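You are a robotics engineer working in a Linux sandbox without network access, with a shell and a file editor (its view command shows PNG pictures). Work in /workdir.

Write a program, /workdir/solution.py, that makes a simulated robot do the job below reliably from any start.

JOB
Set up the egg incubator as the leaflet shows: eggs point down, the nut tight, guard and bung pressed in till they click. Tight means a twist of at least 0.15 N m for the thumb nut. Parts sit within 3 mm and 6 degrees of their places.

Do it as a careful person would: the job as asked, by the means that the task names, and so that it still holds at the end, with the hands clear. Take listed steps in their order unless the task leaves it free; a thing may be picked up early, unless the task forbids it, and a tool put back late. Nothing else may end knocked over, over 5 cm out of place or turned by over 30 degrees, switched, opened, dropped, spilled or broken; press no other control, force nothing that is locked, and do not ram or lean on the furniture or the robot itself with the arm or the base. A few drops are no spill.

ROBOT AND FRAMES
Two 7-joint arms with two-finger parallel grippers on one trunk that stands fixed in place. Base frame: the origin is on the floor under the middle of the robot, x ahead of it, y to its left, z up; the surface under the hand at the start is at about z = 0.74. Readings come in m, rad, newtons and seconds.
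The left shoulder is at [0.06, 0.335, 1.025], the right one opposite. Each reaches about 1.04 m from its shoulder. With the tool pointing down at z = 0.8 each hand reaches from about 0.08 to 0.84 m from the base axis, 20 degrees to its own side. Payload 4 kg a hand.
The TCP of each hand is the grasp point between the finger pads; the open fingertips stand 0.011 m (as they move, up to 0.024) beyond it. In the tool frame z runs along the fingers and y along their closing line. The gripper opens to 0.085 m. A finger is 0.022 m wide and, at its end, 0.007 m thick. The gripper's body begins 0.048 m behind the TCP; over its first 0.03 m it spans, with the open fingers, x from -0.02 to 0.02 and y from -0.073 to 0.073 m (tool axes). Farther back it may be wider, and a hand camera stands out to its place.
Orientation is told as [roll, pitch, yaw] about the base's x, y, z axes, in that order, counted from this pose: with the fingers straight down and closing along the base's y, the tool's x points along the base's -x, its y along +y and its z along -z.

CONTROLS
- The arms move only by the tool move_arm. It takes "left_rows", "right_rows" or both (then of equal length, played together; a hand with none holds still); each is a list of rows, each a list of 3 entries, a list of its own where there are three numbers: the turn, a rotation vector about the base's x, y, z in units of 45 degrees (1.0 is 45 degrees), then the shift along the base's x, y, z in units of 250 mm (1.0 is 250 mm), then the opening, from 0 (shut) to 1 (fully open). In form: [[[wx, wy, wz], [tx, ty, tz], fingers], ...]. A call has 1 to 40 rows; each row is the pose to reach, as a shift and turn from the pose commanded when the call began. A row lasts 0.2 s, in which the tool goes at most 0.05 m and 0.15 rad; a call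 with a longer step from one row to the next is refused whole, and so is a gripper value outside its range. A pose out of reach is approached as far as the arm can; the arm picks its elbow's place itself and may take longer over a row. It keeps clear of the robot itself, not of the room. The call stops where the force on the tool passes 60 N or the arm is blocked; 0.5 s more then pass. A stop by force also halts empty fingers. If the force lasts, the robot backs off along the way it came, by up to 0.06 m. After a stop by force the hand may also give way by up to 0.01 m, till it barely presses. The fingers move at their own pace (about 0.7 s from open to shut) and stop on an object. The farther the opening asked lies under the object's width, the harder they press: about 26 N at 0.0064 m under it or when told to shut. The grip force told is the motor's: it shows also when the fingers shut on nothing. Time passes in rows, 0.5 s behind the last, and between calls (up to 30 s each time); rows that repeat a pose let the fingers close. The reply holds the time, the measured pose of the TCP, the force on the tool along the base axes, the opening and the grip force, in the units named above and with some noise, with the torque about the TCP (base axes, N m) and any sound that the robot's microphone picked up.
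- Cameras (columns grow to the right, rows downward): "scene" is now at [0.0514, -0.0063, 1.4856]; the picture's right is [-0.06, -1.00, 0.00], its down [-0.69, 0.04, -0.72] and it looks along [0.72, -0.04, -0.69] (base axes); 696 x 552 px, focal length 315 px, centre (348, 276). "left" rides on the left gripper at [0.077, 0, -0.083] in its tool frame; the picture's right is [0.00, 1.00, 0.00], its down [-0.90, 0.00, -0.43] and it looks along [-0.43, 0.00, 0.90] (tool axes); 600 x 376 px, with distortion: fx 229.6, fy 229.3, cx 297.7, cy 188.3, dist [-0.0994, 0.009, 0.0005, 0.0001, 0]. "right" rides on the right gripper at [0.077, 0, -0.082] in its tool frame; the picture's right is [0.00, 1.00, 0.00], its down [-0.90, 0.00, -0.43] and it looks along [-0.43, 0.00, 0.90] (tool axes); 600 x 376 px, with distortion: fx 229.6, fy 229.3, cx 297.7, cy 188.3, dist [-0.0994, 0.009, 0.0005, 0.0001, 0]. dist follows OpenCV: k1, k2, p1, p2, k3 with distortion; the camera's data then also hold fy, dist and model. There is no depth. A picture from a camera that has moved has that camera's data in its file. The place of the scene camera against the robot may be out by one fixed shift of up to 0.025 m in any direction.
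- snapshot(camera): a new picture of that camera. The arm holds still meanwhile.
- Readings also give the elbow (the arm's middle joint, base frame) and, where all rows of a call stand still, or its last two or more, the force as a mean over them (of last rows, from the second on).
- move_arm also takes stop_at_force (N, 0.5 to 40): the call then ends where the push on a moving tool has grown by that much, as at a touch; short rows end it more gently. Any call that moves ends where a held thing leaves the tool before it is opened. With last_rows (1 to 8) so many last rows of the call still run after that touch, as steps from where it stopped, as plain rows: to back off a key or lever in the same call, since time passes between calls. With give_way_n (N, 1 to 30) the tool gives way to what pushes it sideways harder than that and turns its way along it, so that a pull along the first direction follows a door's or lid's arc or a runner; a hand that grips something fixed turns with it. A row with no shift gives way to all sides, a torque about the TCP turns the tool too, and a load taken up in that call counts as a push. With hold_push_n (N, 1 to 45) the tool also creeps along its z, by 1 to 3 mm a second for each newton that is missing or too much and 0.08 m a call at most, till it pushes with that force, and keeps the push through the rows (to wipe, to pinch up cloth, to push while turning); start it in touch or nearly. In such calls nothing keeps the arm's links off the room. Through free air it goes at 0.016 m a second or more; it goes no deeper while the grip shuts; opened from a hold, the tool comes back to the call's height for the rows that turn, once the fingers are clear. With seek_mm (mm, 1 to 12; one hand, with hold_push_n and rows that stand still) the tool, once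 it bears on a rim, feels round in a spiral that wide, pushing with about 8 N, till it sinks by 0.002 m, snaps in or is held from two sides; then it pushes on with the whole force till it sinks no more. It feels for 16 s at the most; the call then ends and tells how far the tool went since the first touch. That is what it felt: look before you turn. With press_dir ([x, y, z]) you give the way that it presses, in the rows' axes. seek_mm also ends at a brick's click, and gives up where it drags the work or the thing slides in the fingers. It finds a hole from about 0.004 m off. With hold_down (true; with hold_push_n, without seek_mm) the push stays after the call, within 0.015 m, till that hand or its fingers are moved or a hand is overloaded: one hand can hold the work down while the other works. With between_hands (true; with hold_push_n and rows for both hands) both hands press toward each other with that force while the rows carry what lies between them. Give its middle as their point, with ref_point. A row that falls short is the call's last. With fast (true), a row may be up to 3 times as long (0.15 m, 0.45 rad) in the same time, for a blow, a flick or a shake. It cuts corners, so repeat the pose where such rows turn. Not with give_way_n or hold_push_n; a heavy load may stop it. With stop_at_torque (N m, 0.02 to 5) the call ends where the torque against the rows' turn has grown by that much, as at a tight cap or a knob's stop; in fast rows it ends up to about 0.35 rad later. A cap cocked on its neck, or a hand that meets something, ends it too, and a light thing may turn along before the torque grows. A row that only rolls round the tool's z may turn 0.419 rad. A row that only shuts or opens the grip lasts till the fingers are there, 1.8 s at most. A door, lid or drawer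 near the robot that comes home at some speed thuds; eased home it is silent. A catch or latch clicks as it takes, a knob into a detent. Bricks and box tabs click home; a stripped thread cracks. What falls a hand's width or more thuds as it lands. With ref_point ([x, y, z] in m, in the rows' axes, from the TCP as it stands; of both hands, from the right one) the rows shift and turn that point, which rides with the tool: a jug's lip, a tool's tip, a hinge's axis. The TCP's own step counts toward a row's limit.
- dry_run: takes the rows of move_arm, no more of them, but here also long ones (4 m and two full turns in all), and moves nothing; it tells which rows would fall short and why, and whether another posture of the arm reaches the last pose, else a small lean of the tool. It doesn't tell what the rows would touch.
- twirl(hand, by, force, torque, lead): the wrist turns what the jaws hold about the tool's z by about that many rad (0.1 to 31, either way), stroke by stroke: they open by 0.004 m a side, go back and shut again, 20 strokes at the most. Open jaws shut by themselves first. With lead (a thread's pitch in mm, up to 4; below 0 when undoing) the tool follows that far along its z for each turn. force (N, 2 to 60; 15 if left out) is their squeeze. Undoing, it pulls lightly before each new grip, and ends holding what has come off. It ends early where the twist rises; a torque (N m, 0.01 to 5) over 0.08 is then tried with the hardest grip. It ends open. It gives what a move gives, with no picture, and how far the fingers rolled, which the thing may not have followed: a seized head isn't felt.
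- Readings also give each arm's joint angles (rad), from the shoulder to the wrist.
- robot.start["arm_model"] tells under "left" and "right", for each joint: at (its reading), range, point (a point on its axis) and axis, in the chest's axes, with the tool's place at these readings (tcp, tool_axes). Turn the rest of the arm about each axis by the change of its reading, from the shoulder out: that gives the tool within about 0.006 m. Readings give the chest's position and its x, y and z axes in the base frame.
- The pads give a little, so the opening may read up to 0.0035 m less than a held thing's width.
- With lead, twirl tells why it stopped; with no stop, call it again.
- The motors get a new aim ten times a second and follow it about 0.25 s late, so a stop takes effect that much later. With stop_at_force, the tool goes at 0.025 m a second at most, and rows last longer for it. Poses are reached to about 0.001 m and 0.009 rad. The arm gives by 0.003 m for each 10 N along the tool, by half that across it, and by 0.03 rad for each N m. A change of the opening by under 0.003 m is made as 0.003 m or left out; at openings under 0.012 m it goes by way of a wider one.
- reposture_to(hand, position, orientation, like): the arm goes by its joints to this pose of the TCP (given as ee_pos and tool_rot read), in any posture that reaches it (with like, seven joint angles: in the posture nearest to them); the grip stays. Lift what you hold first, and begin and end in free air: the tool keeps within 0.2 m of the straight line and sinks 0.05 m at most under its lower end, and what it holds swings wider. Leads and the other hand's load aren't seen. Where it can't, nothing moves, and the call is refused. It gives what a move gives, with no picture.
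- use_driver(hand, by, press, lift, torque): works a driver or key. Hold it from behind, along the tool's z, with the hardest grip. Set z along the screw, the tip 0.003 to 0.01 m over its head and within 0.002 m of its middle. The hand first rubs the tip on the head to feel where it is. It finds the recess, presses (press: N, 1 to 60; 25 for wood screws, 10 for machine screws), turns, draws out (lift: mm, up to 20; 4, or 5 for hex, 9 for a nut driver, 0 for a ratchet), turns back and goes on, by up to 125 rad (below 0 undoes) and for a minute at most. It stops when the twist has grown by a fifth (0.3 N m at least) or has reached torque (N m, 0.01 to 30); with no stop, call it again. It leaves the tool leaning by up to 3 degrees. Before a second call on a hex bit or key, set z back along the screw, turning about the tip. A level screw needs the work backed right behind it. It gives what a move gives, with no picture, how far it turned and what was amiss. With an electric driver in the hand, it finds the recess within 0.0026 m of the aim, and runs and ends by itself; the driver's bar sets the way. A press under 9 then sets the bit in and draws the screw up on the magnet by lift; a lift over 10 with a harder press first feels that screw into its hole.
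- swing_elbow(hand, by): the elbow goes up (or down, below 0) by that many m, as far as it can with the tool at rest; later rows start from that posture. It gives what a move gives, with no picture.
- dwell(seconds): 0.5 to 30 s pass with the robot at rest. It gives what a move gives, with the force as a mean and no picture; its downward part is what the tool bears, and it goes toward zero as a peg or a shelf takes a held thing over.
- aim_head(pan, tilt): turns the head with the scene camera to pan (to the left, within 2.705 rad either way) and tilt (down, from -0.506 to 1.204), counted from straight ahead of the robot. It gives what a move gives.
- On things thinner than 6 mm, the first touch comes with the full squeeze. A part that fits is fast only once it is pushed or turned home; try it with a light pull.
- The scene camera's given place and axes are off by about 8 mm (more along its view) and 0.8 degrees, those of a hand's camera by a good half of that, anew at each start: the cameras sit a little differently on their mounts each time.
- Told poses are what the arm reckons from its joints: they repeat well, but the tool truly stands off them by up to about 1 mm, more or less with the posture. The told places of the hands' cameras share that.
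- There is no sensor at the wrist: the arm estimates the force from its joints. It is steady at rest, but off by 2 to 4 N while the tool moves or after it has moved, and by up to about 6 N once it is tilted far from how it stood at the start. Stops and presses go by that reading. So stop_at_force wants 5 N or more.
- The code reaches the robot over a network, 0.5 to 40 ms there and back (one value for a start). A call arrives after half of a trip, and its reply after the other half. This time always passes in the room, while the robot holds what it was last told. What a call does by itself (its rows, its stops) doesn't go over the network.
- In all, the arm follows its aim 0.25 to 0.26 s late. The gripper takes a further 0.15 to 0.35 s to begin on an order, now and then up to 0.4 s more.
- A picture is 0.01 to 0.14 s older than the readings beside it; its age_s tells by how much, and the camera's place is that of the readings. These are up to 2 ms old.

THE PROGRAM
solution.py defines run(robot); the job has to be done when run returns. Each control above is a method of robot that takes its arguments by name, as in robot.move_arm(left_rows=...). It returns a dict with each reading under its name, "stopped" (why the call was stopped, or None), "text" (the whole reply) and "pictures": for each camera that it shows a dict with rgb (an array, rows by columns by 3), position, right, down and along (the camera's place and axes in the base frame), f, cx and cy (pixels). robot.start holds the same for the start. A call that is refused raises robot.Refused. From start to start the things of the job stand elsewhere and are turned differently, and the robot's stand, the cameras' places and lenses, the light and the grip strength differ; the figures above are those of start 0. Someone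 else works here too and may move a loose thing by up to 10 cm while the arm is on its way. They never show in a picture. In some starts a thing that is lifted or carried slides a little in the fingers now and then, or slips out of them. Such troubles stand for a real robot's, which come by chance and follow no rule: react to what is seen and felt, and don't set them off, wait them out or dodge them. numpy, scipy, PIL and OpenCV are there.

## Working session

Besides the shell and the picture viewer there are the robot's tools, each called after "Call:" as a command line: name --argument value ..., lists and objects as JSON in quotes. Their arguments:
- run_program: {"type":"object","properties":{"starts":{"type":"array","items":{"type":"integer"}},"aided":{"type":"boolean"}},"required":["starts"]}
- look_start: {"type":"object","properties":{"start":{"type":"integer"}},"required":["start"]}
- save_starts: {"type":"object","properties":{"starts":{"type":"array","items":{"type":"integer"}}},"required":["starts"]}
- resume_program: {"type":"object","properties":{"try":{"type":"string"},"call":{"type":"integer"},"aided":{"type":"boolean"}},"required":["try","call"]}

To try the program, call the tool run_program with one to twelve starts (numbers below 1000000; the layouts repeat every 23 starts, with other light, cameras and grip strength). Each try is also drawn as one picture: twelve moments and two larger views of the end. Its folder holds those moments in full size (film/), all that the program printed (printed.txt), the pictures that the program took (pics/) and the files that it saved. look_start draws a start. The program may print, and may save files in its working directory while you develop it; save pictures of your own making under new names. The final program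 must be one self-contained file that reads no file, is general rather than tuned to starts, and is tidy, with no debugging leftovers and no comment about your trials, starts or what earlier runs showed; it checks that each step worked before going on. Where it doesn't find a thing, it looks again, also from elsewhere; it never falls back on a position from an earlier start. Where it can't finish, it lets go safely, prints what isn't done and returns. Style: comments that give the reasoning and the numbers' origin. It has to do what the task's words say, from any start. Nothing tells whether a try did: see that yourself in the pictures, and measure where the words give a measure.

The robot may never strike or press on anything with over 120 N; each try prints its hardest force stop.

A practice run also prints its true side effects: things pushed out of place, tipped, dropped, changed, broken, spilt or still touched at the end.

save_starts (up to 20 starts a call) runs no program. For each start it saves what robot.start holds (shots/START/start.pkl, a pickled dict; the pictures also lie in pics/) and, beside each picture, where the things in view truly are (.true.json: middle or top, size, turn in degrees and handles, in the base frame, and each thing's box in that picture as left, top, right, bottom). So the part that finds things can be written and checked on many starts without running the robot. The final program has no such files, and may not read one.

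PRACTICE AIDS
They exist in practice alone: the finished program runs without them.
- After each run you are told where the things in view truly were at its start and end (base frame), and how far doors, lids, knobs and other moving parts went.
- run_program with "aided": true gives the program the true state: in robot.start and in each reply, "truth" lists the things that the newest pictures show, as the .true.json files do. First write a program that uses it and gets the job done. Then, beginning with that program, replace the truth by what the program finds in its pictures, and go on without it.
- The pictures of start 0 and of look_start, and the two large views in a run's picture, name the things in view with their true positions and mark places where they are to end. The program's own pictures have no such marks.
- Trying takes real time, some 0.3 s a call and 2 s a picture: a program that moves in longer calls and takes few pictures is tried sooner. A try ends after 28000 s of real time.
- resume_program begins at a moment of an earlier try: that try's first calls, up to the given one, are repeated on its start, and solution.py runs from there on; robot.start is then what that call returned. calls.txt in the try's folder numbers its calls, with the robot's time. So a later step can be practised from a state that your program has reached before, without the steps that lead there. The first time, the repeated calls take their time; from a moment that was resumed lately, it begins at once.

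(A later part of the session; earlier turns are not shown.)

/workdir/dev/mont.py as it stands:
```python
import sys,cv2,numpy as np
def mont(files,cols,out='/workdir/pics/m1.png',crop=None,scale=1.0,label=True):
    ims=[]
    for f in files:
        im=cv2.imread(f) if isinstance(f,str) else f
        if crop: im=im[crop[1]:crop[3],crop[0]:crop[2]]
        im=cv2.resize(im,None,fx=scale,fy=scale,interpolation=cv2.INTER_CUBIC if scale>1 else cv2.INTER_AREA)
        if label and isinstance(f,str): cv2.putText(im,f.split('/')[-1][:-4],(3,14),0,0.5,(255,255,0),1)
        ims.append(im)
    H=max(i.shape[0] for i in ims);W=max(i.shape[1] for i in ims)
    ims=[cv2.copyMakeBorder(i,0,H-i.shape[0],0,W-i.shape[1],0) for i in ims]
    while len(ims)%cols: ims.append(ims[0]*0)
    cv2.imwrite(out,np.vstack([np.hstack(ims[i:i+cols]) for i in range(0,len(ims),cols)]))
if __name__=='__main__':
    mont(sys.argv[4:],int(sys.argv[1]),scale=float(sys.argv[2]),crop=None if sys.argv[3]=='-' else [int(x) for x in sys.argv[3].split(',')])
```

```bash
cd /workdir && sed -n 1,330p src/p4_job.py
```

```text
# ---------------------------------------------------------------------------------------------------------------
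# The job
# ---------------------------------------------------------------------------------------------------------------

PARTS = {'plate': 1, 'cover': 1, 'stand': 1, 'pot': 1, 'guard': 1, 'nut': 1, 'bung': 1, 'egg': 6, 'block': 1,
         'thermometer': 1}

# For each part (mm): what holds it; where on that its foot ends; and three heights above that place: where it
# can first meet its holder, below which it is surely caught, and where it rests till it is pressed or turned home.
SEATS = {'pot': ('base', [(-100, 0, 22)], (8, 5.5, 0)),
         'guard': ('pot', [(0, 0, 30)], (6, 4.2, 2)),
         'plate': ('base', [(30, 0, 42)], (22, 6, 0)),
         'nut': ('base', [(61, 0, 48)], (16, 12, 7)),
         'egg': ('plate', [(x, y, -11.5) for x, y in EGG_HOLES], (10, 3, 0)),
         'cover': ('base', [(0, 0, 42)], (9, 5, 0)),
         'bung': ('cover', [(-100, 0, 62)], (9, 11, 7)),
         'thermometer': ('cover', [(95, 0, 35)], (33, 20, 0))}

# From 0.23 m up a picture spans some 0.5 by 0.3 m, so these spots cover the table within reach twice over.
SURVEY = {'right': [(0.39, -0.45), (0.62, -0.55), (0.70, -0.33), (0.63, -0.12), (0.39, -0.13)],
          'left': [(0.41, 0.36), (0.68, 0.33), (0.63, 0.10), (0.39, 0.10)]}

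TOPS = {'plate': 6, 'base': 22, 'stand': 30, 'cover': 68}       # mm: level faces that a dropped part may stay on

TIGHT = 0.22        # N m: the 0.15 asked for, and half as much again for the error of the wrist's estimate
THREAD_PITCH = 1    # mm, of an M6 stud


class Seat(Thing):
    """A part's place in the incubator, which goes along with its holder."""

    def __init__(self, kind, holder, place, reluctance=0):
        super().__init__(kind, holder.R, holder.at(*place))
        self.holder, self.place, self.reluctance = holder, place, reluctance
        self.entry, self.caught, self.proud = np.array(SEATS[kind][2]) * MM

    def renewed(self):
        return Seat(self.kind, self.holder, self.place)

    def released(self):
        """Where the fingers let go. Leaning ones would touch the cover before the thermometer's head does,
        so its stem slides the last 8 mm by itself."""
        return Thing(self.kind, self.R, self.p + (8 * MM if self.kind == 'thermometer' else self.proud) * UP)

    def holds(self, part, proud=0):
        """Whether the part is here, with a margin on the 3 mm and 6 degrees asked for."""
        off = part.middle - self.middle
        off[2] -= np.clip(off[2], 0, proud)
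        angle = part.tilt if is_round(part.kind) else np.linalg.norm(rotation_between(self.R, part.R))
        slack = 2 if proud else 1       # a part that has yet to be pressed or turned home may sit askew
        return max(np.hypot(*off[:2]), abs(off[2])) < 2.2 * MM * slack and angle < 4 * DEG * slack


def loose(shift, rise, tilt, spin=0):
    """A freedom for fit: sigmas (mm and degrees) along and about the base's axes."""
    return np.diag([shift * MM, shift * MM, rise * MM, tilt * DEG, tilt * DEG, spin * DEG])


class Job:
    def __init__(self, robot):
        self.arms = [Arm(robot, side) for side in ('right', 'left')]
        self.things = []        # all that is known to be on the table or in the incubator, but not what is held
        self.built = []         # the base and the parts that are in place
        self.task, self.busy, self.spot = None, self.arms[0], None      # the kind worked on, by which arm, and where
        self.failed = []        # tool poses with which a part could not be taken
        self.twists = itertools.cycle((20, 145, -60, 90))       # each new search looks from another side

    # ---- Finding things

    def go(self, arm, R, p):
        for other in self.arms:
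            if other is not arm:
                other.park(self.things)
        arm.check_load()
        arm.travel(R, p, self.things)
        arm.check_load()

    def view_from(self, arm, xy, height, twist):
        """A picture from above xy, or from as near as the arm gets; twist 0 has the camera on the far side."""
        away = np.asarray(xy)[:2] - arm.shoulder[:2]
        R = tool_axes([0, 0, np.arctan2(away[1], away[0]) + np.pi - arm.outward * twist * DEG])
        if not arm.load:
            arm.asked = FULL_OPENING
        points = arm.points()
        for back, up in sorted(itertools.product(np.arange(0, 0.7, 0.01), np.arange(0, 0.13, 0.02)), key=sum):
            distance = max(np.linalg.norm(away) - back, 0.33)
            p = np.r_[arm.shoulder[:2] + distance * unit(away), TABLE + height + up]
            if arm.posture(R, p)[0] < 0.712 and crowding(R[None], p[None], points, self.things) < 0.2:
                break
        self.go(arm, R, p)
        return arm.look()

    def views_of(self, point, height):
        """Two pictures of a point from different sides; of a thing that is hard to see, from new sides each time."""
        arm, twist = self.nearer_arm(point), next(self.twists)
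        return [self.view_from(arm, point, height, side) for side in (twist, twist - 120 * np.sign(twist))]

    def nearer_arm(self, point):
        return min(self.arms, key=lambda arm: np.linalg.norm(point - arm.shoulder) + 0.1 * arm.parked - bool(arm.load))

    def sweep(self, arm, twist):
        return [self.view_from(arm, xy, 0.23, twist) for xy in SURVEY[arm.side]]

    def calibrate(self, arm):
        """Sweeps the table and learns how the camera really sits, from close pictures of the base from three sides."""
        for twist in (145, 90, 30):
            views = self.sweep(arm, twist)
            learn_table_colour(views)
            self.things = self.things or find_leaflet(views)
            for base in search('base', views, [])[:1]:
                close = [self.view_from(arm, base.p, 0.13, side) for side in (140, 50, -40)]
                if fit(base, close + best_views(views, base.middle, 2), reaches=(14, 10, 6, 4, 2.5, 1.5),
                       calibrate=True) > 0.65:
                    arm.camera.calibrated = True
                    return base, views + close
                arm.camera.mount = np.zeros(6)
        raise Trouble('the base is nowhere to be seen')

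    def missing(self):
        known = [thing.kind for thing in self.things + [arm.load for arm in self.arms if arm.load]]
        return {kind: count - known.count(kind) for kind, count in PARTS.items() if known.count(kind) < count}

    def parts_missing(self):
        return any(kind in SEATS for kind in self.missing())

    def unbuilt(self, kind):
        return [thing for thing in self.things if thing.kind == kind and thing not in self.built]

    def search_missing(self, views, around=None, lift=0):
        """Takes note of what the views show for sure, and looks closer at what they only hint at."""
        hints = []
        for kind, count in self.missing().items():
            found = self.search_seats(kind, views) + search(kind, views, self.things, count, around, lift)
            # How an egg has fallen shows only from close by.
            self.things += [t for t in found if enough(t, SURE_FROM_AFAR * (kind in SEATS))
                            and not (kind == 'egg' and t.tilt > 0.5)][:count]
            hints += [t for t in found if kind in SEATS and t not in self.things and enough(t, -0.1)]
        for hint in hints:
            if hint.kind in self.missing():
                self.look_closer(hint, views, lift)

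    def search_seats(self, kind, views):
        """A part that has been lost from sight may be in its seat after all."""
        parts = [Thing(kind, seat.R, seat.p + seat.proud * UP) for seat in self.free_seats(kind)
                 if kind == self.task and all(part.distance(seat.middle) > 0 for part in self.unbuilt(kind))]
        for part in parts:
            fit_either_end(part, best_views(views, part.middle), self.things, (4, 2.5, 1.5), loose(2, 2, 2))
        return [part for part in parts if enough(part, SURE_FROM_NEAR)]

    def look_closer(self, hint, views, lift):
        views = self.views_of(hint.middle, hint.middle[2] - TABLE + 0.1) + best_views(views, hint.middle, 1)
        found = self.search_seats(hint.kind, views) + search(hint.kind, views, self.things, 1, (hint.middle, 0.02), lift)
        for thing in found[:1]:
            # A thing that has fallen may lean on another.
            leaning = thing.copy()
            fit_either_end(leaning, views, self.things, (12, 8, 6, 4, 2.5, 1.5), loose(10, 10, 10, 10))
            if leaning.score > thing.score + 0.12 and leaning.points[:, 2].min() > TABLE - 3 * MM:
                thing = leaning
            if enough(thing, SURE_FROM_NEAR):
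                self.things.append(thing)

    def survey(self):
        views = []
        for arm in self.arms:
            base, seen = self.calibrate(arm)
            views += seen
        self.built, self.things = [base], [base] + find_leaflet(views)
        self.search_missing(views)
        self.search_table(views)

    def search_table(self, views):
        twist = next(self.twists)
        for arm in sorted(self.arms, key=lambda arm: arm.parked):
            if self.parts_missing():
                views = views + self.sweep(arm, twist)
                self.search_missing(views)

    def search_tops(self, point):
        """A part that isn't on the table may have fallen onto something near the point."""
        for thing in [t for t in self.things if t.kind in TOPS and np.linalg.norm(t.middle - point) < 0.3]:
            if self.parts_missing():
                lift = thing.p[2] + TOPS[thing.kind] * MM - TABLE
                self.search_missing(self.views_of(thing.middle, lift + 0.14), (thing.middle, thing.shape.radius), lift)

    def refitted(self, thing, views, freedom=None):
        """The thing as these views show it, or None if it isn't within a few millimetres of where it was."""
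        others, trials = [t for t in self.things if t is not thing], [thing.copy() for _ in range(3)]
        rate(trials[0], views, others)
        if trials[0].seen < 0.1:
            return trials[0]        # nothing speaks against it
        # A wide search finds it farther off, a narrow one isn't led astray by other edges.
        fit(trials[1], views, others, (6, 4, 2.5, 1.5), freedom)
        fit(trials[2], views, others, (2.5, 1.5, 1.5), freedom)
        best = max(trials[1:], key=lambda trial: trial.evidence)
        return best if enough(best) and np.linalg.norm(best.middle - thing.middle) < 6 * MM else None

    def still_there(self, thing, views, freedom=None):
        """Tells whether the views show the thing where it was, and if so takes its exact place from them."""
        trial = self.refitted(thing, views, freedom)
        if trial:
            thing.R, thing.p, thing.score = trial.R, trial.p, trial.score
        return trial is not None

    def look_around(self, point):
        """After a surprise: checks what lies round a point, forgets what has gone, and looks for what is missing."""
        arm, views = self.nearer_arm(point), []
        for twist in (110, 0, -110):
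            views.append(self.view_from(arm, point, 0.2, twist))
            if len(views) < 2:
                continue
            for thing in [t for t in self.things if t.shape.outlines and t not in self.built]:
                rate(thing, views, self.things)
                if thing.seen > 0.25 and np.linalg.norm(thing.middle - point) < 0.25 \
                        and not self.still_there(thing, best_views(views, thing.middle)):
                    self.things.remove(thing)
            self.follow_incubator(views)
            self.search_missing(views, (point, 0.3))
            if not self.parts_missing():
                return
        self.search_tops(point)
        self.search_table(views)

    def follow_incubator(self, views):
        """If the incubator has been moved, all that is built into it has gone along."""
        outer = next((part for part in self.built if part.kind == 'cover'), self.built[0])
        if self.still_there(outer, views):
            return
        local = {part: part.seen_from(outer.R, outer.p) for part in self.built}
        for found in search(outer.kind, views, [], around=(outer.p, 0.12), lift=outer.p[2] - TABLE):
            # What tells its ends apart may be hidden by now, but it has been slid, not turned end for end.
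            found.shift(np.zeros(3), UP * np.pi * (abs(wrap(found.yaw - outer.yaw)) > np.pi / 2))
            moved = {part: local[part].moved(found.R, found.p) for part in self.built}
            fit(found, views, [moved[part] for part in self.built if part is not outer], (6, 4, 2.5, 1.5))
            if enough(found, SURE_FROM_AFAR):
                for part in self.built:
                    part.R, part.p = found.R @ local[part].R, found.p + found.R @ local[part].p
                return

    # ---- Taking, carrying and setting down

    def take(self, plan):
        arm, part = plan.arm, plan.thing
        arm.asked = plan.width + plan.room
        R, p = plan.tool()
        self.failed.append((R, p))      # till it has worked
        self.go(arm, R, p + HOVER * UP)
        views = [arm.look()]
        if not self.still_there(part, views):
            self.things.remove(part)
            raise Moved(f'the {part.kind} is not where it was')
        R, p = plan.tool()
        arm.descend(R, p, [0.8 * HOVER, 0.65 * HOVER])
        if not arm.move(R, p, 5 * MM, stop_at_force=10):
            raise Trouble(f'the fingers met something on their way to the {part.kind}')
        # The second picture shows the part still between the fingers, and with the first it gives its height too.
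        views.append(arm.look())
        if not self.refitted(part, views[1:]):
            self.things.remove(part)
            raise Moved(f'the {part.kind} is not between the fingers')
        self.still_there(part, views, on_table(part) + loose(0, 1, 0))
        arm.width, arm.grasp, arm.origin, arm.dropped = plan.width, plan.centre, part, False
        limit = np.array([[1 * MM], [1.2 * DEG]])       # more comes from a shadow on the table, and won't last
        arm.illusion = np.clip(self.apparent_slip(arm, part, views[1]), -limit, limit)
        R, p = plan.tool()
        if np.linalg.norm(p - arm.p) > 1.2 * MM:
            arm.move(R, p)
        # Asking 3.5 mm less than an egg's width is the lightest grip there is; 6.5 mm less gives the full force.
        arm.set_opening(plan.width - (3.5 if part.kind == 'egg' else 6.5) * MM)
        arm.load = part.seen_from(arm.R, arm.p)
        arm.load.p[1] -= (arm.load.p + arm.load.R @ arm.grasp)[1]       # the fingers have centred it
        self.things.remove(part)
        if arm.lost_load() or arm.opening > plan.width + 3.5 * MM:
            raise Trouble(f'the fingers did not close on the {part.kind}')
        self.failed.pop()
        arm.rise()

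    def apparent_slip(self, arm, thing, view):
        """The shift and turn (tool axes) by which a thing between the fingers fits one picture best."""
        # Its weight draws it down between the pads and swings it about them. An egg can also roll sideways,
        # and the plate can roll on its post.
        across, down = arm.R[:, 1], unit(np.cross(arm.R[:, 1], np.cross(arm.R[:, 1], UP)))
        shifts = np.c_[down * 4 * MM, np.cross(across, down) * 0.5 * MM, across * 0.2 * MM]
        turns = np.c_[np.cross(across, down) * (1.5 if thing.kind == 'egg' else 0.3), across * 1.5,
                      thing.R[:, 2] * (2.3 if thing.kind == 'plate' else 0.3)] * DEG
        lever = thing.middle - (thing.p + thing.R @ arm.grasp)
        freedom = np.block([[shifts, np.cross(turns.T, lever).T], [np.zeros((3, 3)), turns]])
        others, held, trials = [t for t in self.things if t is not thing], view.held, []
        view.held = None
        for slid in (0, 5 * MM, 10 * MM):
            trials.append(thing.copy())
            trials[-1].shift(slid * down)
            if fit(trials[-1], [view], others, (6, 4, 2.5, 1.5), freedom) > 0.75:
                break
        view.held = held
        best = max(trials, key=lambda t: t.score - 0.05 * trials.index(t))
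        return np.array([best.middle - thing.middle, rotation_between(thing.R, best.R)]) @ arm.R

    def look_at_load(self, arm):
        """Takes a picture, and measures in it whether the load has slid or turned between the fingers.

        One picture tells depth and tilt badly, but it errs alike each time: its error at the grasp is taken off.
        """
        arm.check_load()
        view = arm.look()
        slipped = arm.load.copy()
        slipped.shift(*self.apparent_slip(arm, view.held, view) - arm.illusion)
        # Light and background alone move an edge by up to half a pixel.
        if outline_shift(view, view.held, slipped.moved(arm.R, arm.p)) > 0.8:
            arm.load = slipped
            view.held = arm.held
        return view

    def spun_for(self, arm, goal):
        """The turn about its own axis with which the load goes most easily into the goal's pose, and that cost."""
        spins = turn(np.outer(SPINS if is_round(goal.kind) else [0], UP))
        R = goal.R @ spins @ arm.load.R.T
        cost = arm.effort(R, goal.p - R @ arm.load.p, open_hand(arm.width, ROOM[1]), self.things)
        return spins[np.argmin(cost)], cost.min()

    def tool_for(self, arm, goal, spin, above=0):
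        R = goal.R @ spin @ arm.load.R.T
        return R, goal.p + above * UP - R @ arm.load.p

    def let_go(self, arm):
        """Opens the fingers just enough to free the load, and returns it as a thing on the table."""
        part, arm.load = arm.held, None
        arm.set_opening(arm.width + ROOM[1])
        self.things.append(part)
```

```bash
cd /workdir && sed -n 331,601p src/p4_job.py; cat src/dev_hooks.py
```

```text
        return part

    def rest(self, arm, place):
        """Puts the load down on the table, for a fresh grip."""
        spin, _ = self.spun_for(arm, place)
        self.go(arm, *self.tool_for(arm, place, spin, HOVER))
        self.look_at_load(arm)
        if not arm.move(*self.tool_for(arm, place, spin, 6 * MM), 4 * MM, stop_at_force=7) \
                and arm.held.p[2] > place.p[2] + 10 * MM:
            raise Trouble(f'something is in the way of putting the {place.kind} down')
        arm.move(*self.tool_for(arm, place, spin, -1 * MM), 1 * MM, stop_at_force=5)
        part = self.let_go(arm)
        part.R, part.p = place.R, place.p
        arm.rise()

    def set_aside(self, arm):
        """Puts the load down wherever it can rest."""
        places = resting_places(arm.held, self.things, arm.p)
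        if all(thing.distance(np.r_[arm.origin.middle[:2], TABLE]) > 20 * MM for thing in self.things):
            places.append(arm.origin)
        self.rest(arm, min(places, key=lambda place: self.spun_for(arm, place)[1] - 5 * (place is arm.origin)))

    def measure_holder(self, seat, views):
        """Each posture of the arm has its own error of about 1 mm, so the holder is measured from this one."""
        holder = seat.holder
        if not self.still_there(holder, views, loose(0.7, 0.3, 0, 0 if is_round(holder.kind) else 0.25)):
            raise Moved(f'the {holder.kind} is not where it was')
        return seat.renewed()

    def insert(self, arm, seat):
        """Lowers the load into its seat, lets go, and measures how it sits."""
        spin, cost = self.spun_for(arm, seat.released())
        if not np.isfinite(cost):
            raise Trouble(f'the {seat.kind} cannot be brought in with this grip')
        self.spot = seat.middle
        self.go(arm, *self.tool_for(arm, seat, spin, HOVER))
        views = [self.look_at_load(arm)]
        seat = self.measure_holder(seat, views)
        # If the part lands on a rim, it is lifted and tried a little aside, in widening rings; nothing is dragged.
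        stride = (2.2 if seat.kind == 'thermometer' else 0.9) * MM
        for k, aside in enumerate(np.vstack([np.zeros((2, 3)), circle(0, 0, 0, stride, 6), circle(0, 0, 0, 2 * stride, 10)])):
            if not arm.move(*self.tool_for(arm, seat, spin, seat.entry + 14 * MM), 5 * MM, stop_at_force=12) and k == 0:
                raise Trouble(f'something is in the way of the {seat.kind}')
            if k < 2:
                view = self.look_at_load(arm)
                if seat.kind != 'cover':        # whose own edges now lie too close to the base's
                    views.append(view)
                    seat = self.measure_holder(seat, views)
            R, p = self.tool_for(arm, seat, spin)
            arm.descend(R, p + aside, seat.entry + np.array([10, 6.5, 3]) * MM)
            if self.lower(arm, R, p + aside, seat):
                break
        else:
            raise Trouble(f'the {seat.kind} does not go in')
        part = self.let_go(arm)
        part.R, part.p = seat.R, seat.p + seat.proud * UP
        if seat.kind == 'thermometer':      # for which the tool may lean too far to see the cover well
            arm.rise()
            return self.inspect(part, seat, self.views_of(seat.middle, 0.17))
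        views = [arm.look()]
        arm.rise()
        self.inspect(part, seat, views + [arm.look()])

    def lower(self, arm, R, p, seat):
        """Goes down till the load is in or bears on something; tells whether it is in."""
        arm.check_load()
        # A stop takes 0.25 s and the arm's stiffness is 3.3 N/mm at most, so rows of 1 and 2 mm add 4 and 8 N to it.
        gentle = seat.kind in ('egg', 'thermometer')
        end = p + seat.released().p - seat.p - (1 if gentle else 3) * MM * UP
        arm.move(R, end, (1 if gentle else 2) * MM, stop_at_force=5 if gentle else 7)
        return arm.p[2] - p[2] < seat.caught

    def inspect(self, part, seat, views):
        """Measures a part that has been set in; the holder is measured in the same pictures, so errors cancel."""
        if part.kind not in ('guard', 'cover'):     # which hide their holders
            self.measure_holder(seat, views)
        spin = 0 if is_round(part.kind) else 2
        fit_either_end(part, views, self.things, (6, 4, 2.5, 1.5), loose(3, 2, 5 if part.kind == 'egg' else 1, spin))
        if part.kind == 'egg' and (part.tilt > 2.5 * DEG or part.score < 0.75):
            # From one side only, a tilt toward the camera is underrated.
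            views = views + self.views_of(seat.middle, 0.16)
            self.measure_holder(seat, views)
            fit_either_end(part, views, self.things, (8, 6, 4, 2.5, 1.5), loose(3, 2, 12))
        if not enough(part):
            self.things.remove(part)
            raise Trouble(f'the {part.kind} is not to be seen in its place')

    def free_seats(self, kind):
        holder, places, _ = SEATS.get(kind, (None, [], None))
        # The middle holes of the plate come first, while there is room for the fingers beside them.
        seats = [Seat(kind, thing, place, 3 * (place[0] != 0 and kind == 'egg'))
                 for thing in self.built if thing.kind == holder for place in places]
        return [seat for seat in seats if not any(t.kind == kind and t.distance(seat.middle) < 0 for t in self.built)]

    def seated(self, kind):
        """A part of this kind that has been set in well but isn't counted as built yet, with its seat."""
        return next(((part, seat) for part in self.unbuilt(kind) for seat in self.free_seats(kind)
                     if seat.holds(part, seat.proud)), None)

    def bring(self, kind):
        """Makes one move toward a seat."""
        seats = self.free_seats(kind)
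        for arm in self.arms:
            if arm.load:
                return self.insert(arm, min(seats, key=lambda seat: self.spun_for(arm, seat.released())[1]))
        if not self.unbuilt(kind):
            self.spot = self.built[0].middle
            raise Trouble(f'the {kind} was not found')
        # A part that sits badly in a seat is put right before another is brought.
        inside = [part for part in self.unbuilt(kind) if any(part.distance(seat.middle) < 0 for seat in seats)]
        parts = inside or self.unbuilt(kind)
        plan = plan_move(self.arms, parts, seats, self.things, self.failed)
        if not plan:
            self.spot = parts[0].middle
            if inside or not is_round(kind):
                raise Trouble(f'neither hand can take the {kind} where it is')
            return self.draw_out(parts[0])
        self.busy, self.spot = plan.arm, plan.thing.middle
        self.take(plan)
        if isinstance(plan.goal, Seat):
            self.insert(plan.arm, plan.goal)
        else:
            self.rest(plan.arm, plan.goal)

    def install(self, kind, fasten=None):
        """Works on one part of this kind till it is seen in its seat and, if it has to be fastened, is fast."""
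        self.task, trouble = kind, None
        for arm in self.arms:
            arm.clicked = False
        for _ in range(12):
            try:
                if trouble:
                    self.recover(trouble)
                    trouble = None
                if not self.seated(kind):
                    self.bring(kind)
                part, seat = self.seated(kind) or (None, None)
                if part and (not fasten or fasten(part, seat)):
                    part.R = seat.R if is_round(kind) else turn(UP * part.yaw)
                    return self.built.append(part)
            except Trouble as new:
                print(f'Setback: {new}.')
                trouble = new
        raise trouble or Trouble(f'the {kind} is not right')

    def recover(self, trouble):
        """Frees the hand, and takes stock of what lies round the place where things went wrong."""
        arm = self.busy
        if arm.load:
            self.spot = arm.held.middle
            if arm.lost_load() or arm.opening > arm.width + 3.5 * MM:
                arm.load = None
                arm.set_opening(max(arm.opening, arm.width) + ROOM[1])
        arm.rise(np.clip(TABLE + 0.16 - arm.p[2], 0, HOVER))
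        # If only its seat has moved the load is kept, unless it is the cover, which spoils the view.
        if arm.load and (arm.load.kind == 'cover' or not isinstance(trouble, Moved)):
            self.set_aside(arm)
        if self.spot is not None:
            self.look_around(self.spot)

    # ---- Pressing and turning

    def stand_over(self, part, point, opening, pitches):
        """The best arm and tool pose that has the middle of the fingertips at a point of the part."""
        R = tool_axes([[0, pitch * DEG, spin] for pitch in pitches for spin in SPINS])
        # Leaning fingers touch with the lower edge of their 22 mm wide ends.
        p = point - R[..., 2] * finger_reach(opening) + R[..., 0] * 11 * MM * np.sign(R[:, 2:, 0].round(2))
        others = [thing for thing in self.things if thing is not part]
        cost = np.array([arm.effort(R, p, hand_points(opening), others) + 0.3 * arm.parked
                         + 10 * (1 + R[:, 2, 2]) for arm in self.arms])
        k, best = np.unravel_index(np.argmin(cost), cost.shape)
        if not np.isfinite(cost[k, best]):
            raise Trouble(f'neither hand reaches the {part.kind}')
        return self.arms[k], R[best], p[best] - part.p

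    def come_over(self, part, point, opening, pitches=(0, 8, -8, 16, -16, 24, -24)):
        """Brings a hand to hover over a point of a part; returns it with the pose to go down to."""
        arm, R, offset = self.stand_over(part, point, opening, pitches)
        self.busy, self.spot = arm, part.middle
        arm.asked = opening + ROOM[0]
        self.go(arm, R, part.p + offset + HOVER * UP)
        if not self.still_there(part, [arm.look()], loose(3, 0, 0)):
            raise Moved(f'the {part.kind} is not where it was')
        return arm, R, part.p + offset

    def draw_out(self, part):
        """Where no finger fits beside a part, the fingertips bear lightly on its top and draw it into the open."""
        points, ways = part.points, circle(0, 0, 0, 1, 24)
        ahead = points + ways[:, None, None] * np.array([5, 15, 30])[:, None, None] * MM
        room = np.min([thing.gap(ahead).min(2) for thing in self.things if thing is not part], 0).sum(1)
        way = ways[np.argmax(room + 8 * MM * ways @ unit(np.array([0.5, 0, TABLE]) - part.p))]
        top = points[points[:, 2] > points[:, 2].max() - 0.5 * MM].mean(0)
        arm, R, p = self.come_over(part, top, 0)
        arm.set_opening(0)
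        arm.descend(R, p, [10 * MM, 4 * MM])
        arm.move(R, p - 6 * MM * UP, 1 * MM, stop_at_force=5)
        # A part that rolls goes half as far as the fingers, and so stays under their 22 mm wide ends.
        arm.move(R, arm.p + 30 * MM * way, 2 * MM, hold_push_n=6)
        arm.rise()
        self.things.remove(part)
        self.look_around(part.middle)

    def press_home(self, part, seat):
        """Presses on a push fit with shut fingers till it clicks; if it won't, it is set in afresh."""
        for force in (28, 40):      # push fits take up to 30 N, and the force is known to 4 N
            arm, R, p = self.come_over(part, part.at(0, 0, part.shape.high[2] / MM), 0)
            arm.set_opening(0)
            arm.descend(R, p, [10 * MM, 4 * MM])
            # Arm and pads give 0.6 mm for each newton; the rows go a little farther, so that the force ends the call.
            arm.move(R, p - (seat.proud + (0.6 * force + 4) * MM) * UP, 1.2 * MM, stop_at_force=force)
            arm.rise()
            if any(arm.clicked for arm in self.arms):
                part.p = seat.p
                return True
        self.bring(part.kind)
        return False

    def tighten(self, nut, seat):
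        """Runs the nut down its stud; tells whether it took the torque and is seen to be down on the plate."""
        (_, _, height), width, depth = GRIPS['nut'][0]
        arm, R, p = self.come_over(nut, nut.at(0, 0, height - depth), width * MM, [0])
        arm.descend(R, p, [30 * MM, 20 * MM])
        if not arm.move(R, p, 4 * MM, stop_at_force=10):
            raise Trouble('the fingers met something on their way to the nut')
        # The nut has some 7 turns to go; a call of 12 rad takes five strokes.
        for _ in range(6):
            arm.call('twirl', hand=arm.side, by=12, lead=THREAD_PITCH, torque=TIGHT)
            if arm.stopped:
                break
        tight = 'torque asked for' in (arm.stopped or '')
        nut.p = seat.p + (not tight) * seat.proud / 2 * UP
        arm.asked = arm.opening
        arm.rise()
        self.inspect(nut, seat, [arm.look()])
        return tight and seat.renewed().holds(nut)

    def finish(self):
        """Leaves the hands empty and clear of the work."""
        for arm in self.arms:
            try:
                if arm.load and not arm.lost_load():
                    self.set_aside(arm)
                arm.load = None
                arm.park(self.things)
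            except Trouble as trouble:
                print(f'Could not tidy up: {trouble}.')

    def steps(self):
        return [('finding the parts', self.survey),
                ('the pot', lambda: self.install('pot')),
                ('the guard', lambda: self.install('guard', self.press_home)),
                ('the egg plate', lambda: self.install('plate')),
                ('the thumb nut', lambda: self.install('nut', self.tighten)),
                *[(f'egg {n}', lambda: self.install('egg')) for n in range(1, 7)],
                ('the cover', lambda: self.install('cover')),
                ('the bung', lambda: self.install('bung', self.press_home)),
                ('the thermometer', lambda: self.install('thermometer'))]


def run(robot):
    job = Job(robot)
    steps = job.steps()
    for k, (_, step) in enumerate(steps):
        try:
            step()
        except Trouble as trouble:
            print(f'Stopped: {trouble}. Not done: {", ".join(name for name, _ in steps[k:])}.')
            break
    else:
        print('The incubator is set up.')
    job.finish()


# ======================= development hooks (never in the final file) =======================
import pickle, time, traceback, base64, zlib
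RESUME = None
ONLY = None
FAULT = None
_NAME={'incubator base':'base','water pot':'pot','egg plate':'plate','hatching egg':'egg','incubator cover':'cover','thermometer':'thermometer','pot guard':'guard','thumb nut':'nut','filler bung':'bung','egg stand':'stand','thermometer block':'block','leaflet':'leaflet'}
_H={'base':32,'pot':18,'plate':17,'egg':27.7,'cover':44,'thermometer':23.5,'guard':12.5,'nut':11,'bung':10,'stand':15,'block':15,'leaflet':0}
class D: drop=None; last=None; rng=np.random.default_rng(); n=0; t=0; truth=[]; all={}; views=[]; job=None; f=None; t0=time.time()
def log(*a):
    if D.f is None: D.f=open('log.txt','a')
    D.f.write(f'{D.n:4d} {D.t:6.1f} '+' '.join(str(x) for x in a)+'\n'); D.f.flush()
def f1(v,k=1e3,d=1): return '('+','.join(f'{x*k:.{d}f}' for x in v)+')'
def cmp(t,T=None):
    if t is None: return 'None'
    c=[x for x in (D.truth if T is None else T) if _NAME.get(x['name'])==t.kind]; b=t.at(0,0,_H[t.kind])
    s=f'{t.kind}:{t.score:.2f}{f1(t.p)} t{t.tilt/DEG:.1f}'
    if not c: return s
    x=min(c,key=lambda x:np.linalg.norm(x['centre']-b))
    s+=f" err{f1(b-x['centre'],d=1)} T{x['tilt']}"
    if t.kind in('base','plate','cover','stand'): s+=f" dy{wrap(t.yaw-x['yaw']*DEG)/DEG:.1f}"
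    return s
def dump(t): return None if t is None else (t.kind,t.R.copy(),t.p.copy(),t.score)
class Spy:
    def __init__(s,r): s.r=r; s.start=r.start; s.Refused=r.Refused
    def __getattr__(s,name):
        def call(**kw):
            lose=False
            if name=='move_arm' and D.drop is not None and D.job.busy.load is not None and D.job.busy.side+'_rows' in kw:
                key=D.job.busy.side+'_rows'; rows=kw[key]
                if 'stop_at_force' in kw: D.drop=None
                elif D.drop<len(rows):
                    rows=(rows+[rows[-1]]*4)[:D.drop+4]
                    kw[key]=[[a,b,c if i<D.drop else min(1,c+0.2)] for i,(a,b,c) in enumerate(rows)]; lose=True; D.drop=None; log('FAULT drop',D.job.busy.load.kind)
                else: D.drop-=len(rows)
            try: rep=getattr(s.r,name)(**kw)
            except s.r.Refused as e: log('REFUSED',name,e); D.n+=1; raise
            D.n+=1; D.t=rep.get('t',D.t)
            if lose: rep=dict(rep,stopped='left the tool (dev)')
            if rep.get('truth') is not None and name=='snapshot':
                D.truth=rep['truth']
                for x in D.truth: D.all[tuple(x['centre'])]=x
            if name!='snapshot':
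                h=kw.get('hand') or ('left' if 'left_rows' in kw else 'right')
                snd=[l for l in rep['text'].split('\n') if not l.startswith(('left_','right_','chest','head','t:','left joints','right joints','stopped'))]
                o={k:v for k,v in kw.items() if 'rows' not in k and k!='hand'}
                log('   .',name[:5],h[0],len(kw.get(h+'_rows',[])),o or '',f1(rep[h+'_ee_pos']),f1(rep[h+'_tool_rot'],1/DEG),'F',f1(rep[h+'_force'],1),'op',round(rep[h+'_opening']*1e3,1),rep[h+'_grip_force'],
                    'q',f1(rep[h+'_joint angles'],1) if len(kw.get(h+'_rows',[]))>7 and 'stop_at_force' not in kw else '', ('M'+f1(rep[h+'_moment'],1,2)) if name=='twirl' else '',(rep['stopped'] or '')[:110],snd or '')
            return rep
        return call
def wrapm(cls,name,after):
    old=getattr(cls,name)
    def new(self,*a,**k):
        r=old(self,*a,**k); after(self,r,*a,**k); return r
    setattr(cls,name,new)
def _look(arm,v):
    v.n=D.n
    D.views.append(dict(n=D.n,side=arm.side,R=arm.R,p=arm.p,opening=arm.opening,held=dump(v.held),cam=arm.camera.__dict__,things=[dump(t) for t in D.job.things],truth=D.truth))
    log('look',arm.side)
wrapm(Arm,'look',_look)
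_ref=Job.refitted
def refitted(self,thing,views,freedom=None):
    r=_ref(self,thing,views,freedom)
    log('refit',[v.n for v in views],cmp(r) if r else 'LOST '+cmp(thing)+f' rate {rate(thing.copy(),views,[t for t in self.things if t is not thing]):.2f}','moved',f1(r.middle-thing.middle) if r else ''); return r
Job.refitted=refitted
_lal=Job.look_at_load; _os=outline_shift
def outline_shift(v,a,b):
    D.slip=(_os(v,a,b),b); return D.slip[0]
def look_at_load(self,arm):
    a=arm.held; a0=arm.load; v=_lal(self,arm); b=D.slip[1]
    log('load',cmp(a),f'px {D.slip[0]:.2f} slip',f1(b.middle-a.middle),f1(rotation_between(a.R,b.R)@arm.R,1/DEG),'illus',f1(arm.illusion[0]),f1(arm.illusion[1],1/DEG),'' if a0 is arm.load else 'APPLIED '+cmp(v.held)); return v
Job.look_at_load=look_at_load
_low=Job.lower
def lower(self,arm,R,p,seat):
    e=arm.p-p; er=rotation_between(R,arm.R); r=_low(self,arm,R,p,seat)
    log('lower',seat.kind,r,'before',f1(e),f1(er,1/DEG),'after',f1(arm.p-p),'F',f1(arm.reply[arm.side+'_force'],1),'stop' if arm.stopped else ''); return r
Job.lower=lower
wrapm(Job,'inspect',lambda s,r,p,st,v:log('inspect',cmp(p),'off seat',f1(p.middle-st.renewed().middle),'dyaw',round(wrap(p.yaw-st.renewed().yaw)/DEG,1)))
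wrapm(Job,'look_closer',lambda s,r,h,v,l:log('CLOSER',cmp(h,list(D.all.values())),'->',cmp(s.things[-1]) if s.things[-1].kind==h.kind else None))
wrapm(Job,'calibrate',lambda s,r,arm:log('calib',arm.side,cmp(r[0]),f1(arm.camera.mount)))
def _all(s,*a): 
    for t in s.things: log('   thing',cmp(t,list(D.all.values())))
wrapm(Job,'survey',_all); wrapm(Job,'look_around',_all)
_rise=Arm.rise
def rise(self,by=HOVER):
    if FAULT and self.load is not None and D.last!=D.step:
        D.last=D.step
        if D.rng.random()<FAULT['drop']: D.drop=int(D.rng.choice([1,2,2,3,3,4,5,7,9,11,14]))
        elif self.load.kind=='egg' and D.rng.random()<FAULT['tilt']: D.tilt=True
    return _rise(self,by)
Arm.rise=rise
D.tilt=False
_tf=Job.tool_for
def tool_for(self,arm,goal,spin,above=0):
    if D.tilt is True: a=D.rng.uniform(0,7); D.tilt=np.array([np.cos(a),np.sin(a),0])*D.rng.uniform(3,10)*DEG; log('FAULT tilt',f1(D.tilt,1/DEG))
    if D.tilt is not False: goal=goal.copy(); goal.shift(np.cross(D.tilt,UP*9*MM),D.tilt)
    return _tf(self,arm,goal,spin,above)
Job.tool_for=tool_for
_lg=Job.let_go
def let_go(self,arm): D.tilt=False; D.drop=None; return _lg(self,arm)
Job.let_go=let_go
wrapm(Job,'draw_out',lambda s,r,p:log('DRAWN',cmp(p)))
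_pm=plan_move
def plan_move(*a):
    t=time.process_time(); p=_pm(*a)
    if not p: log('PLAN none'); return p
    log('PLAN',p.thing.kind,f1(p.thing.p),p.arm.side,f'cost {p.cost:.1f} pitch {p.pitch/DEG:.0f} w {p.width*1e3:.0f} room {p.room*1e3:.0f}',type(p.goal).__name__,f1(p.goal.p),f't{p.goal.tilt/DEG:.0f}',f'{time.process_time()-t:.1f}s'); return p
_print=print
def print(*a): log('PRINT',*a); _print(*a)
def _state(job,k):
    return dict(k=k,n=D.n,start={**D.start,**{k:v for a in job.arms for k,v in a.reply.items() if k.startswith(a.side)}},things=[dump(t) for t in job.things],built=[job.things.index(t) for t in job.built],arms=[dict(cam=dict(a.camera.__dict__),asked=a.asked,parked=a.parked) for a in job.arms])
def run(robot):
    spy=Spy(robot)
    if RESUME:
        spy.start={**pickle.loads(zlib.decompress(base64.b64decode(RESUME)))['start'],**robot.start}
    D.start={k:v for k,v in spy.start.items() if k not in('pictures','truth','text')}
    job=D.job=Job(spy); k0=0; states=[]
    if RESUME:
        st=pickle.loads(zlib.decompress(base64.b64decode(RESUME))); k0=st['k']; D.n=st['n']
        job.things=[Thing(*t[:3]) for t in st['things']]; job.built=[job.things[i] for i in st['built']]
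        for a,x in zip(job.arms,st['arms']): a.camera.__dict__.update(x['cam']); a.asked=x['asked']; a.parked=x['parked']
    steps=job.steps()
    try:
        for k,(name,step) in enumerate(steps):
            if k<k0: continue
            if ONLY and k>=ONLY: break
            D.step=k; states.append(_state(job,k)); log('STEP',k,name,f'cpu {time.process_time():.0f} real {time.time()-D.t0:.0f}')
            try: step()
            except Trouble as e:
                print('Stopped:',e,'at',name)
                if not (FAULT and name.startswith('egg')): break
            finally: pickle.dump(dict(views=D.views,states=states),open('dev.pkl','wb'))
        else: print('done',f'sim {D.t:.0f} cpu {time.process_time():.0f} real {time.time()-D.t0:.0f}')
        states.append(_state(job,k+1)); job.finish()
    except Exception: print(traceback.format_exc())
    pickle.dump(dict(views=D.views,states=states),open('dev.pkl','wb'))
```

```bash
cd /workdir && cat dev/dv.py dev/prof.py dev/ed.py dev/lg.sh; grep -v '   \.' runs/017_start38/log.txt | sed -n 1,70p | cut -c1-170
```

```text
import sys,glob,pickle,time,json,os
sys.path.insert(0,'/workdir'); sys.path.insert(0,'/workdir/dev')
exec(''.join(open(f'/workdir/src/{n}.py').read() for n in('p1_shapes','p2_vision','p3_arm','p4_job')))
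from mont import mont
_h=open('/workdir/src/dev_hooks.py').read(); exec(_h[_h.index('_NAME='):_h.index('class Spy')])
def und(t):
    if t is None: return None
    x=Thing(*t[:3]); x.score=t[3]; return x
class Run:
    def __init__(s,name):
        s.d=glob.glob(f'/workdir/runs/{name}')[0]; d=pickle.load(open(s.d+'/dev.pkl','rb')); s.meta={m['n']:m for m in d['views']}; s.states=d['states']; s.cams={}; s.c={}
        s.files=sorted(glob.glob(s.d+'/pics/*.png'),key=lambda f:int(os.path.basename(f).split('_')[0]))
        s.files=[f for f in s.files if not os.path.basename(f).startswith('000')]
        s.file=dict(zip(sorted(s.meta),s.files[-len(s.meta):]))
    def __call__(s,n):
        if n in s.c: return s.c[n]
        m=s.meta[n]; f=s.file[n]; pic=json.load(open(f[:-3]+'json')); pic['rgb']=cv2.imread(f)[:,:,::-1].copy()
        if m['side'] not in s.cams: s.cams[m['side']]=Camera(); s.cams[m['side']].__dict__.update(m['cam'])
        v=View(pic,s.cams[m['side']],m['R'],m['p'],m['opening'],und(m['held'])); v.things=[und(t) for t in m['things']]; v.truth=m['truth']; v.n=n; v.tR,v.tp=m['R'],m['p']; s.c[n]=v
        return v
def overlay(v,things=None,sc=2,crop=None):
    things=(v.things+([v.held] if v.held else [])) if things is None else things
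    im=cv2.resize(v.rgb[:,:,::-1],None,fx=sc,fy=sc,interpolation=cv2.INTER_CUBIC)
    for t in things:
        if not t.shape.outlines: continue
        e=Edges(v,t,things)
        if not len(e.uv): continue
        o,w=e.measure(2); g=w*np.exp(-.5*(o/.9)**2)*e.colour_match()
        for p,k in zip((e.uv+.5)*sc-.5,g): cv2.circle(im,(int(p[0]*16),int(p[1]*16)),12 if sc<3 else 18,(0,255,0) if k>.5 else (255,0,255),-1,cv2.LINE_AA,4)
    if crop: im=im[int(crop[1]*sc):int(crop[3]*sc),int(crop[0]*sc):int(crop[2]*sc)]
    im=np.ascontiguousarray(im); cv2.putText(im,str(v.n),(3,14),0,0.5,(255,255,0),1)
    return im
if __name__=='__main__':
    # dv.py run cols scale crop n...
    r=Run(sys.argv[1]); crop=None if sys.argv[4]=='-' else [int(x) for x in sys.argv[4].split(',')]
    mont([overlay(r(int(n.rstrip('r'))),[] if n.endswith('r') else None,float(sys.argv[3]),crop) for n in sys.argv[5:]],int(sys.argv[2]))
exec(open('dev/dv.py').read().split("if __name__")[0])
import cProfile,pstats
r=Run(sys.argv[1]); n1=r.states[1]['n']; views=[r(n) for n in sorted(r.meta) if n<=n1]
print(len(views))
def go():
    things=[und(r.states[1]['things'][0])]+find_leaflet(views)
    for kind,count in PARTS.items():
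        t0=time.process_time(); f=search(kind,views,things,count); things+=[t for t in f if enough(t,SURE_FROM_AFAR*(kind in SEATS))][:count]
        print(kind,round(time.process_time()-t0,1),[round(t.score,2) for t in f])
cProfile.run('go()','/tmp/prof'); pstats.Stats('/tmp/prof').sort_stats('cumtime').print_stats(14)
def sub(f,*pairs):
    f='/workdir/src/'+f; s=open(f).read()
    for a,b in zip(pairs[::2],pairs[1::2]):
        assert s.count(a)==1,(f,a,s.count(a)); s=s.replace(a,b)
    open(f,'w').write(s)
def between(f,a,b,new):
    f='/workdir/src/'+f; s=open(f).read(); i=s.index(a); j=s.index(b,i); open(f,'w').write(s[:i]+new+s[j:])
P1,P2,P3,P4,DH='p1_shapes.py','p2_vision.py','p3_arm.py','p4_job.py','dev_hooks.py'
#!/bin/bash
# lg.sh run [pattern]: the log without the calls
grep -v '^ *[0-9]* *[0-9.]*    \. \| look \(left\|right\)' /workdir/runs/$1/log.txt | grep -E "${2:-.}" | cut -c1-${3:-170}
   0    0.0 STEP 0 finding the parts cpu 0 real 0
   3    5.1 look right
   5    7.0 look right
   7    9.0 look right
   9   11.0 look right
  11   13.0 look right
  13   16.4 look right
  15   19.8 look right
  17   23.2 look right
  17   23.2 calib right base:0.83(672.9,-62.4,740.0) t0.0 err(-0.1,-1.4,0.0) T0 dy-0.3 (-1.9,1.2,-3.1,-10.2,0.4,2.5)
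  20   30.1 look left
  22   32.4 look left
  24   34.6 look left
  26   36.6 look left
  28   39.6 look left
  30   43.0 look left
  32   46.4 look left
  32   46.4 calib left base:0.89(673.8,-61.7,740.0) t0.0 err(0.8,-0.7,0.0) T0 dy-0.3 (0.9,-1.2,2.5,-0.6,3.4,1.3)
  34   67.9 look left
  36   72.2 look left
  36   72.2 CLOSER thermometer:0.46(328.4,734.5,755.0) t90.0 err(-573.1,1104.6,0.0) T90 -> None
  39   83.3 look left
  41   87.7 look left
  41   87.7 CLOSER thermometer:0.35(848.9,557.2,755.0) t90.0 err(-53.1,933.2,0.0) T90 -> thermometer:0.66(910.8,515.9,755.0) t90.0
  43   91.2 look left
  45   93.6 look left
  47   95.8 look left
  49   97.8 look left
  53  112.7 look right
  55  114.7 look right
  57  116.9 look right
  59  118.9 look right
  61  120.9 look right
  61  120.9    thing base:0.89(673.8,-61.7,740.0) t0.0 err(0.8,-0.7,0.0) T0 dy-0.3
  61  120.9    thing leaflet:0.00(846.0,-40.0,740.0) t24.0 err(-98.0,4.0,-133.0) T0
  61  120.9    thing plate:0.76(415.8,-339.4,740.0) t0.0 err(-1.2,-0.4,0.0) T0 dy0.4
  61  120.9    thing cover:0.72(674.0,365.2,740.0) t0.0 err(1.0,-0.8,0.0) T0 dy0.2
  61  120.9    thing stand:0.63(711.1,-335.3,740.0) t0.0 err(-0.9,-1.3,0.0) T0 dy179.6
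  61  120.9    thing pot:0.70(662.3,138.2,740.0) t0.0 err(0.3,-0.8,0.0) T0
  61  120.9    thing guard:0.76(510.0,-21.3,740.0) t0.0 err(1.0,-0.3,0.5) T0
  61  120.9    thing nut:0.70(422.7,157.2,740.0) t0.0 err(0.7,0.2,0.0) T0
  61  120.9    thing bung:0.78(505.7,131.8,740.0) t0.0 err(1.7,-1.2,0.0) T0
  61  120.9    thing egg:0.85(535.0,-464.9,740.0) t0.0 err(-1.0,-0.9,-0.3) T0
  61  120.9    thing egg:0.81(507.4,-134.5,740.0) t0.0 err(0.4,-0.5,-0.3) T0
  61  120.9    thing egg:0.79(830.5,-321.0,740.0) t0.0 err(-1.5,-1.0,-0.3) T0
  61  120.9    thing egg:0.75(746.8,-394.6,752.0) t0.0 err(-1.2,-0.6,-0.3) T0
  61  120.9    thing block:0.89(638.9,-476.3,740.0) t0.0 err(-1.1,-1.3,0.0) T0
  61  120.9    thing thermometer:0.66(910.8,515.9,755.0) t90.0 err(-32.1,902.2,0.0) T90
  61  120.9    thing egg:0.84(732.5,-498.4,740.0) t0.0 err(-1.5,-0.4,-0.3) T0
  61  120.9    thing egg:0.80(428.3,-166.4,740.0) t0.0 err(0.3,-0.4,-0.3) T0
  61  120.9 STEP 1 the pot cpu 30 real 146
  61  120.9 PLAN pot (662.3,138.2,740.0) right cost 3.3 pitch 15 w 46 room 12 Seat (689.0,-160.6,762.0) t0 0.4s
  63  128.6 look right
  63  128.6 refit [63] pot:0.90(661.7,137.9,740.0) t0.0 err(-0.3,-1.1,0.0) T0 moved (-0.6,-0.3,0.0)
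  67  133.3 look right
  67  133.3 refit [67] pot:0.88(661.9,138.3,740.0) t0.0 err(-0.1,-0.7,0.0) T0 moved (0.2,0.5,0.0)
  67  133.3 refit [63, 67] pot:0.88(661.9,138.2,740.0) t0.0 err(-0.1,-0.8,0.0) T0 moved (0.2,0.4,0.0)
  68  135.3 FAULT drop pot
  69  137.2 PRINT Setback: the pot slipped out of the fingers.
  74  148.3 look left
  76  152.2 look left
  76  152.2 refit [76] cover:0.61(673.5,364.0,740.0) t0.0 err(0.5,-2.0,0.0) T0 dy0.2 moved (-0.4,-1.2,0.0)
  76  152.2 refit [76] guard:0.87(510.1,-20.9,740.0) t0.0 err(1.1,0.1,0.5) T0 moved (0.0,0.5,0.0)
  76  152.2 refit [74, 76] bung:0.88(505.8,132.6,740.0) t0.0 err(1.8,-0.4,0.0) T0 moved (0.1,0.8,0.0)
  76  152.2 refit [74, 76] base:0.89(673.4,-61.6,740.0) t0.0 err(0.4,-0.6,0.0) T0 dy-0.4 moved (-0.5,0.2,0.0)
  76  152.2    thing base:0.89(673.4,-61.6,740.0) t0.0 err(0.4,-0.6,0.0) T0 dy-0.4
  76  152.2    thing leaflet:0.00(846.0,-40.0,740.0) t24.0 err(-98.0,4.0,-133.0) T0
  76  152.2    thing plate:0.57(415.8,-339.4,740.0) t0.0 err(-1.2,-0.4,0.0) T0 dy0.4
  76  152.2    thing cover:0.61(673.5,364.0,740.0) t0.0 err(0.5,-2.0,0.0) T0 dy0.2
  76  152.2    thing stand:0.00(711.1,-335.3,740.0) t0.0 err(-0.9,-1.3,0.0) T0 dy179.6
```

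```bash
cd /workdir && python3 dev/dv.py 017_start38 3 1 - 5r 7r 9r 53r 55r 57r 34r 36r 39r 41r 59r 22r; ls runs/017_start38 | head -20
```

```text
calls.txt
dev.pkl
film
film.png
log.txt
pics
printed.txt
solution.py
```

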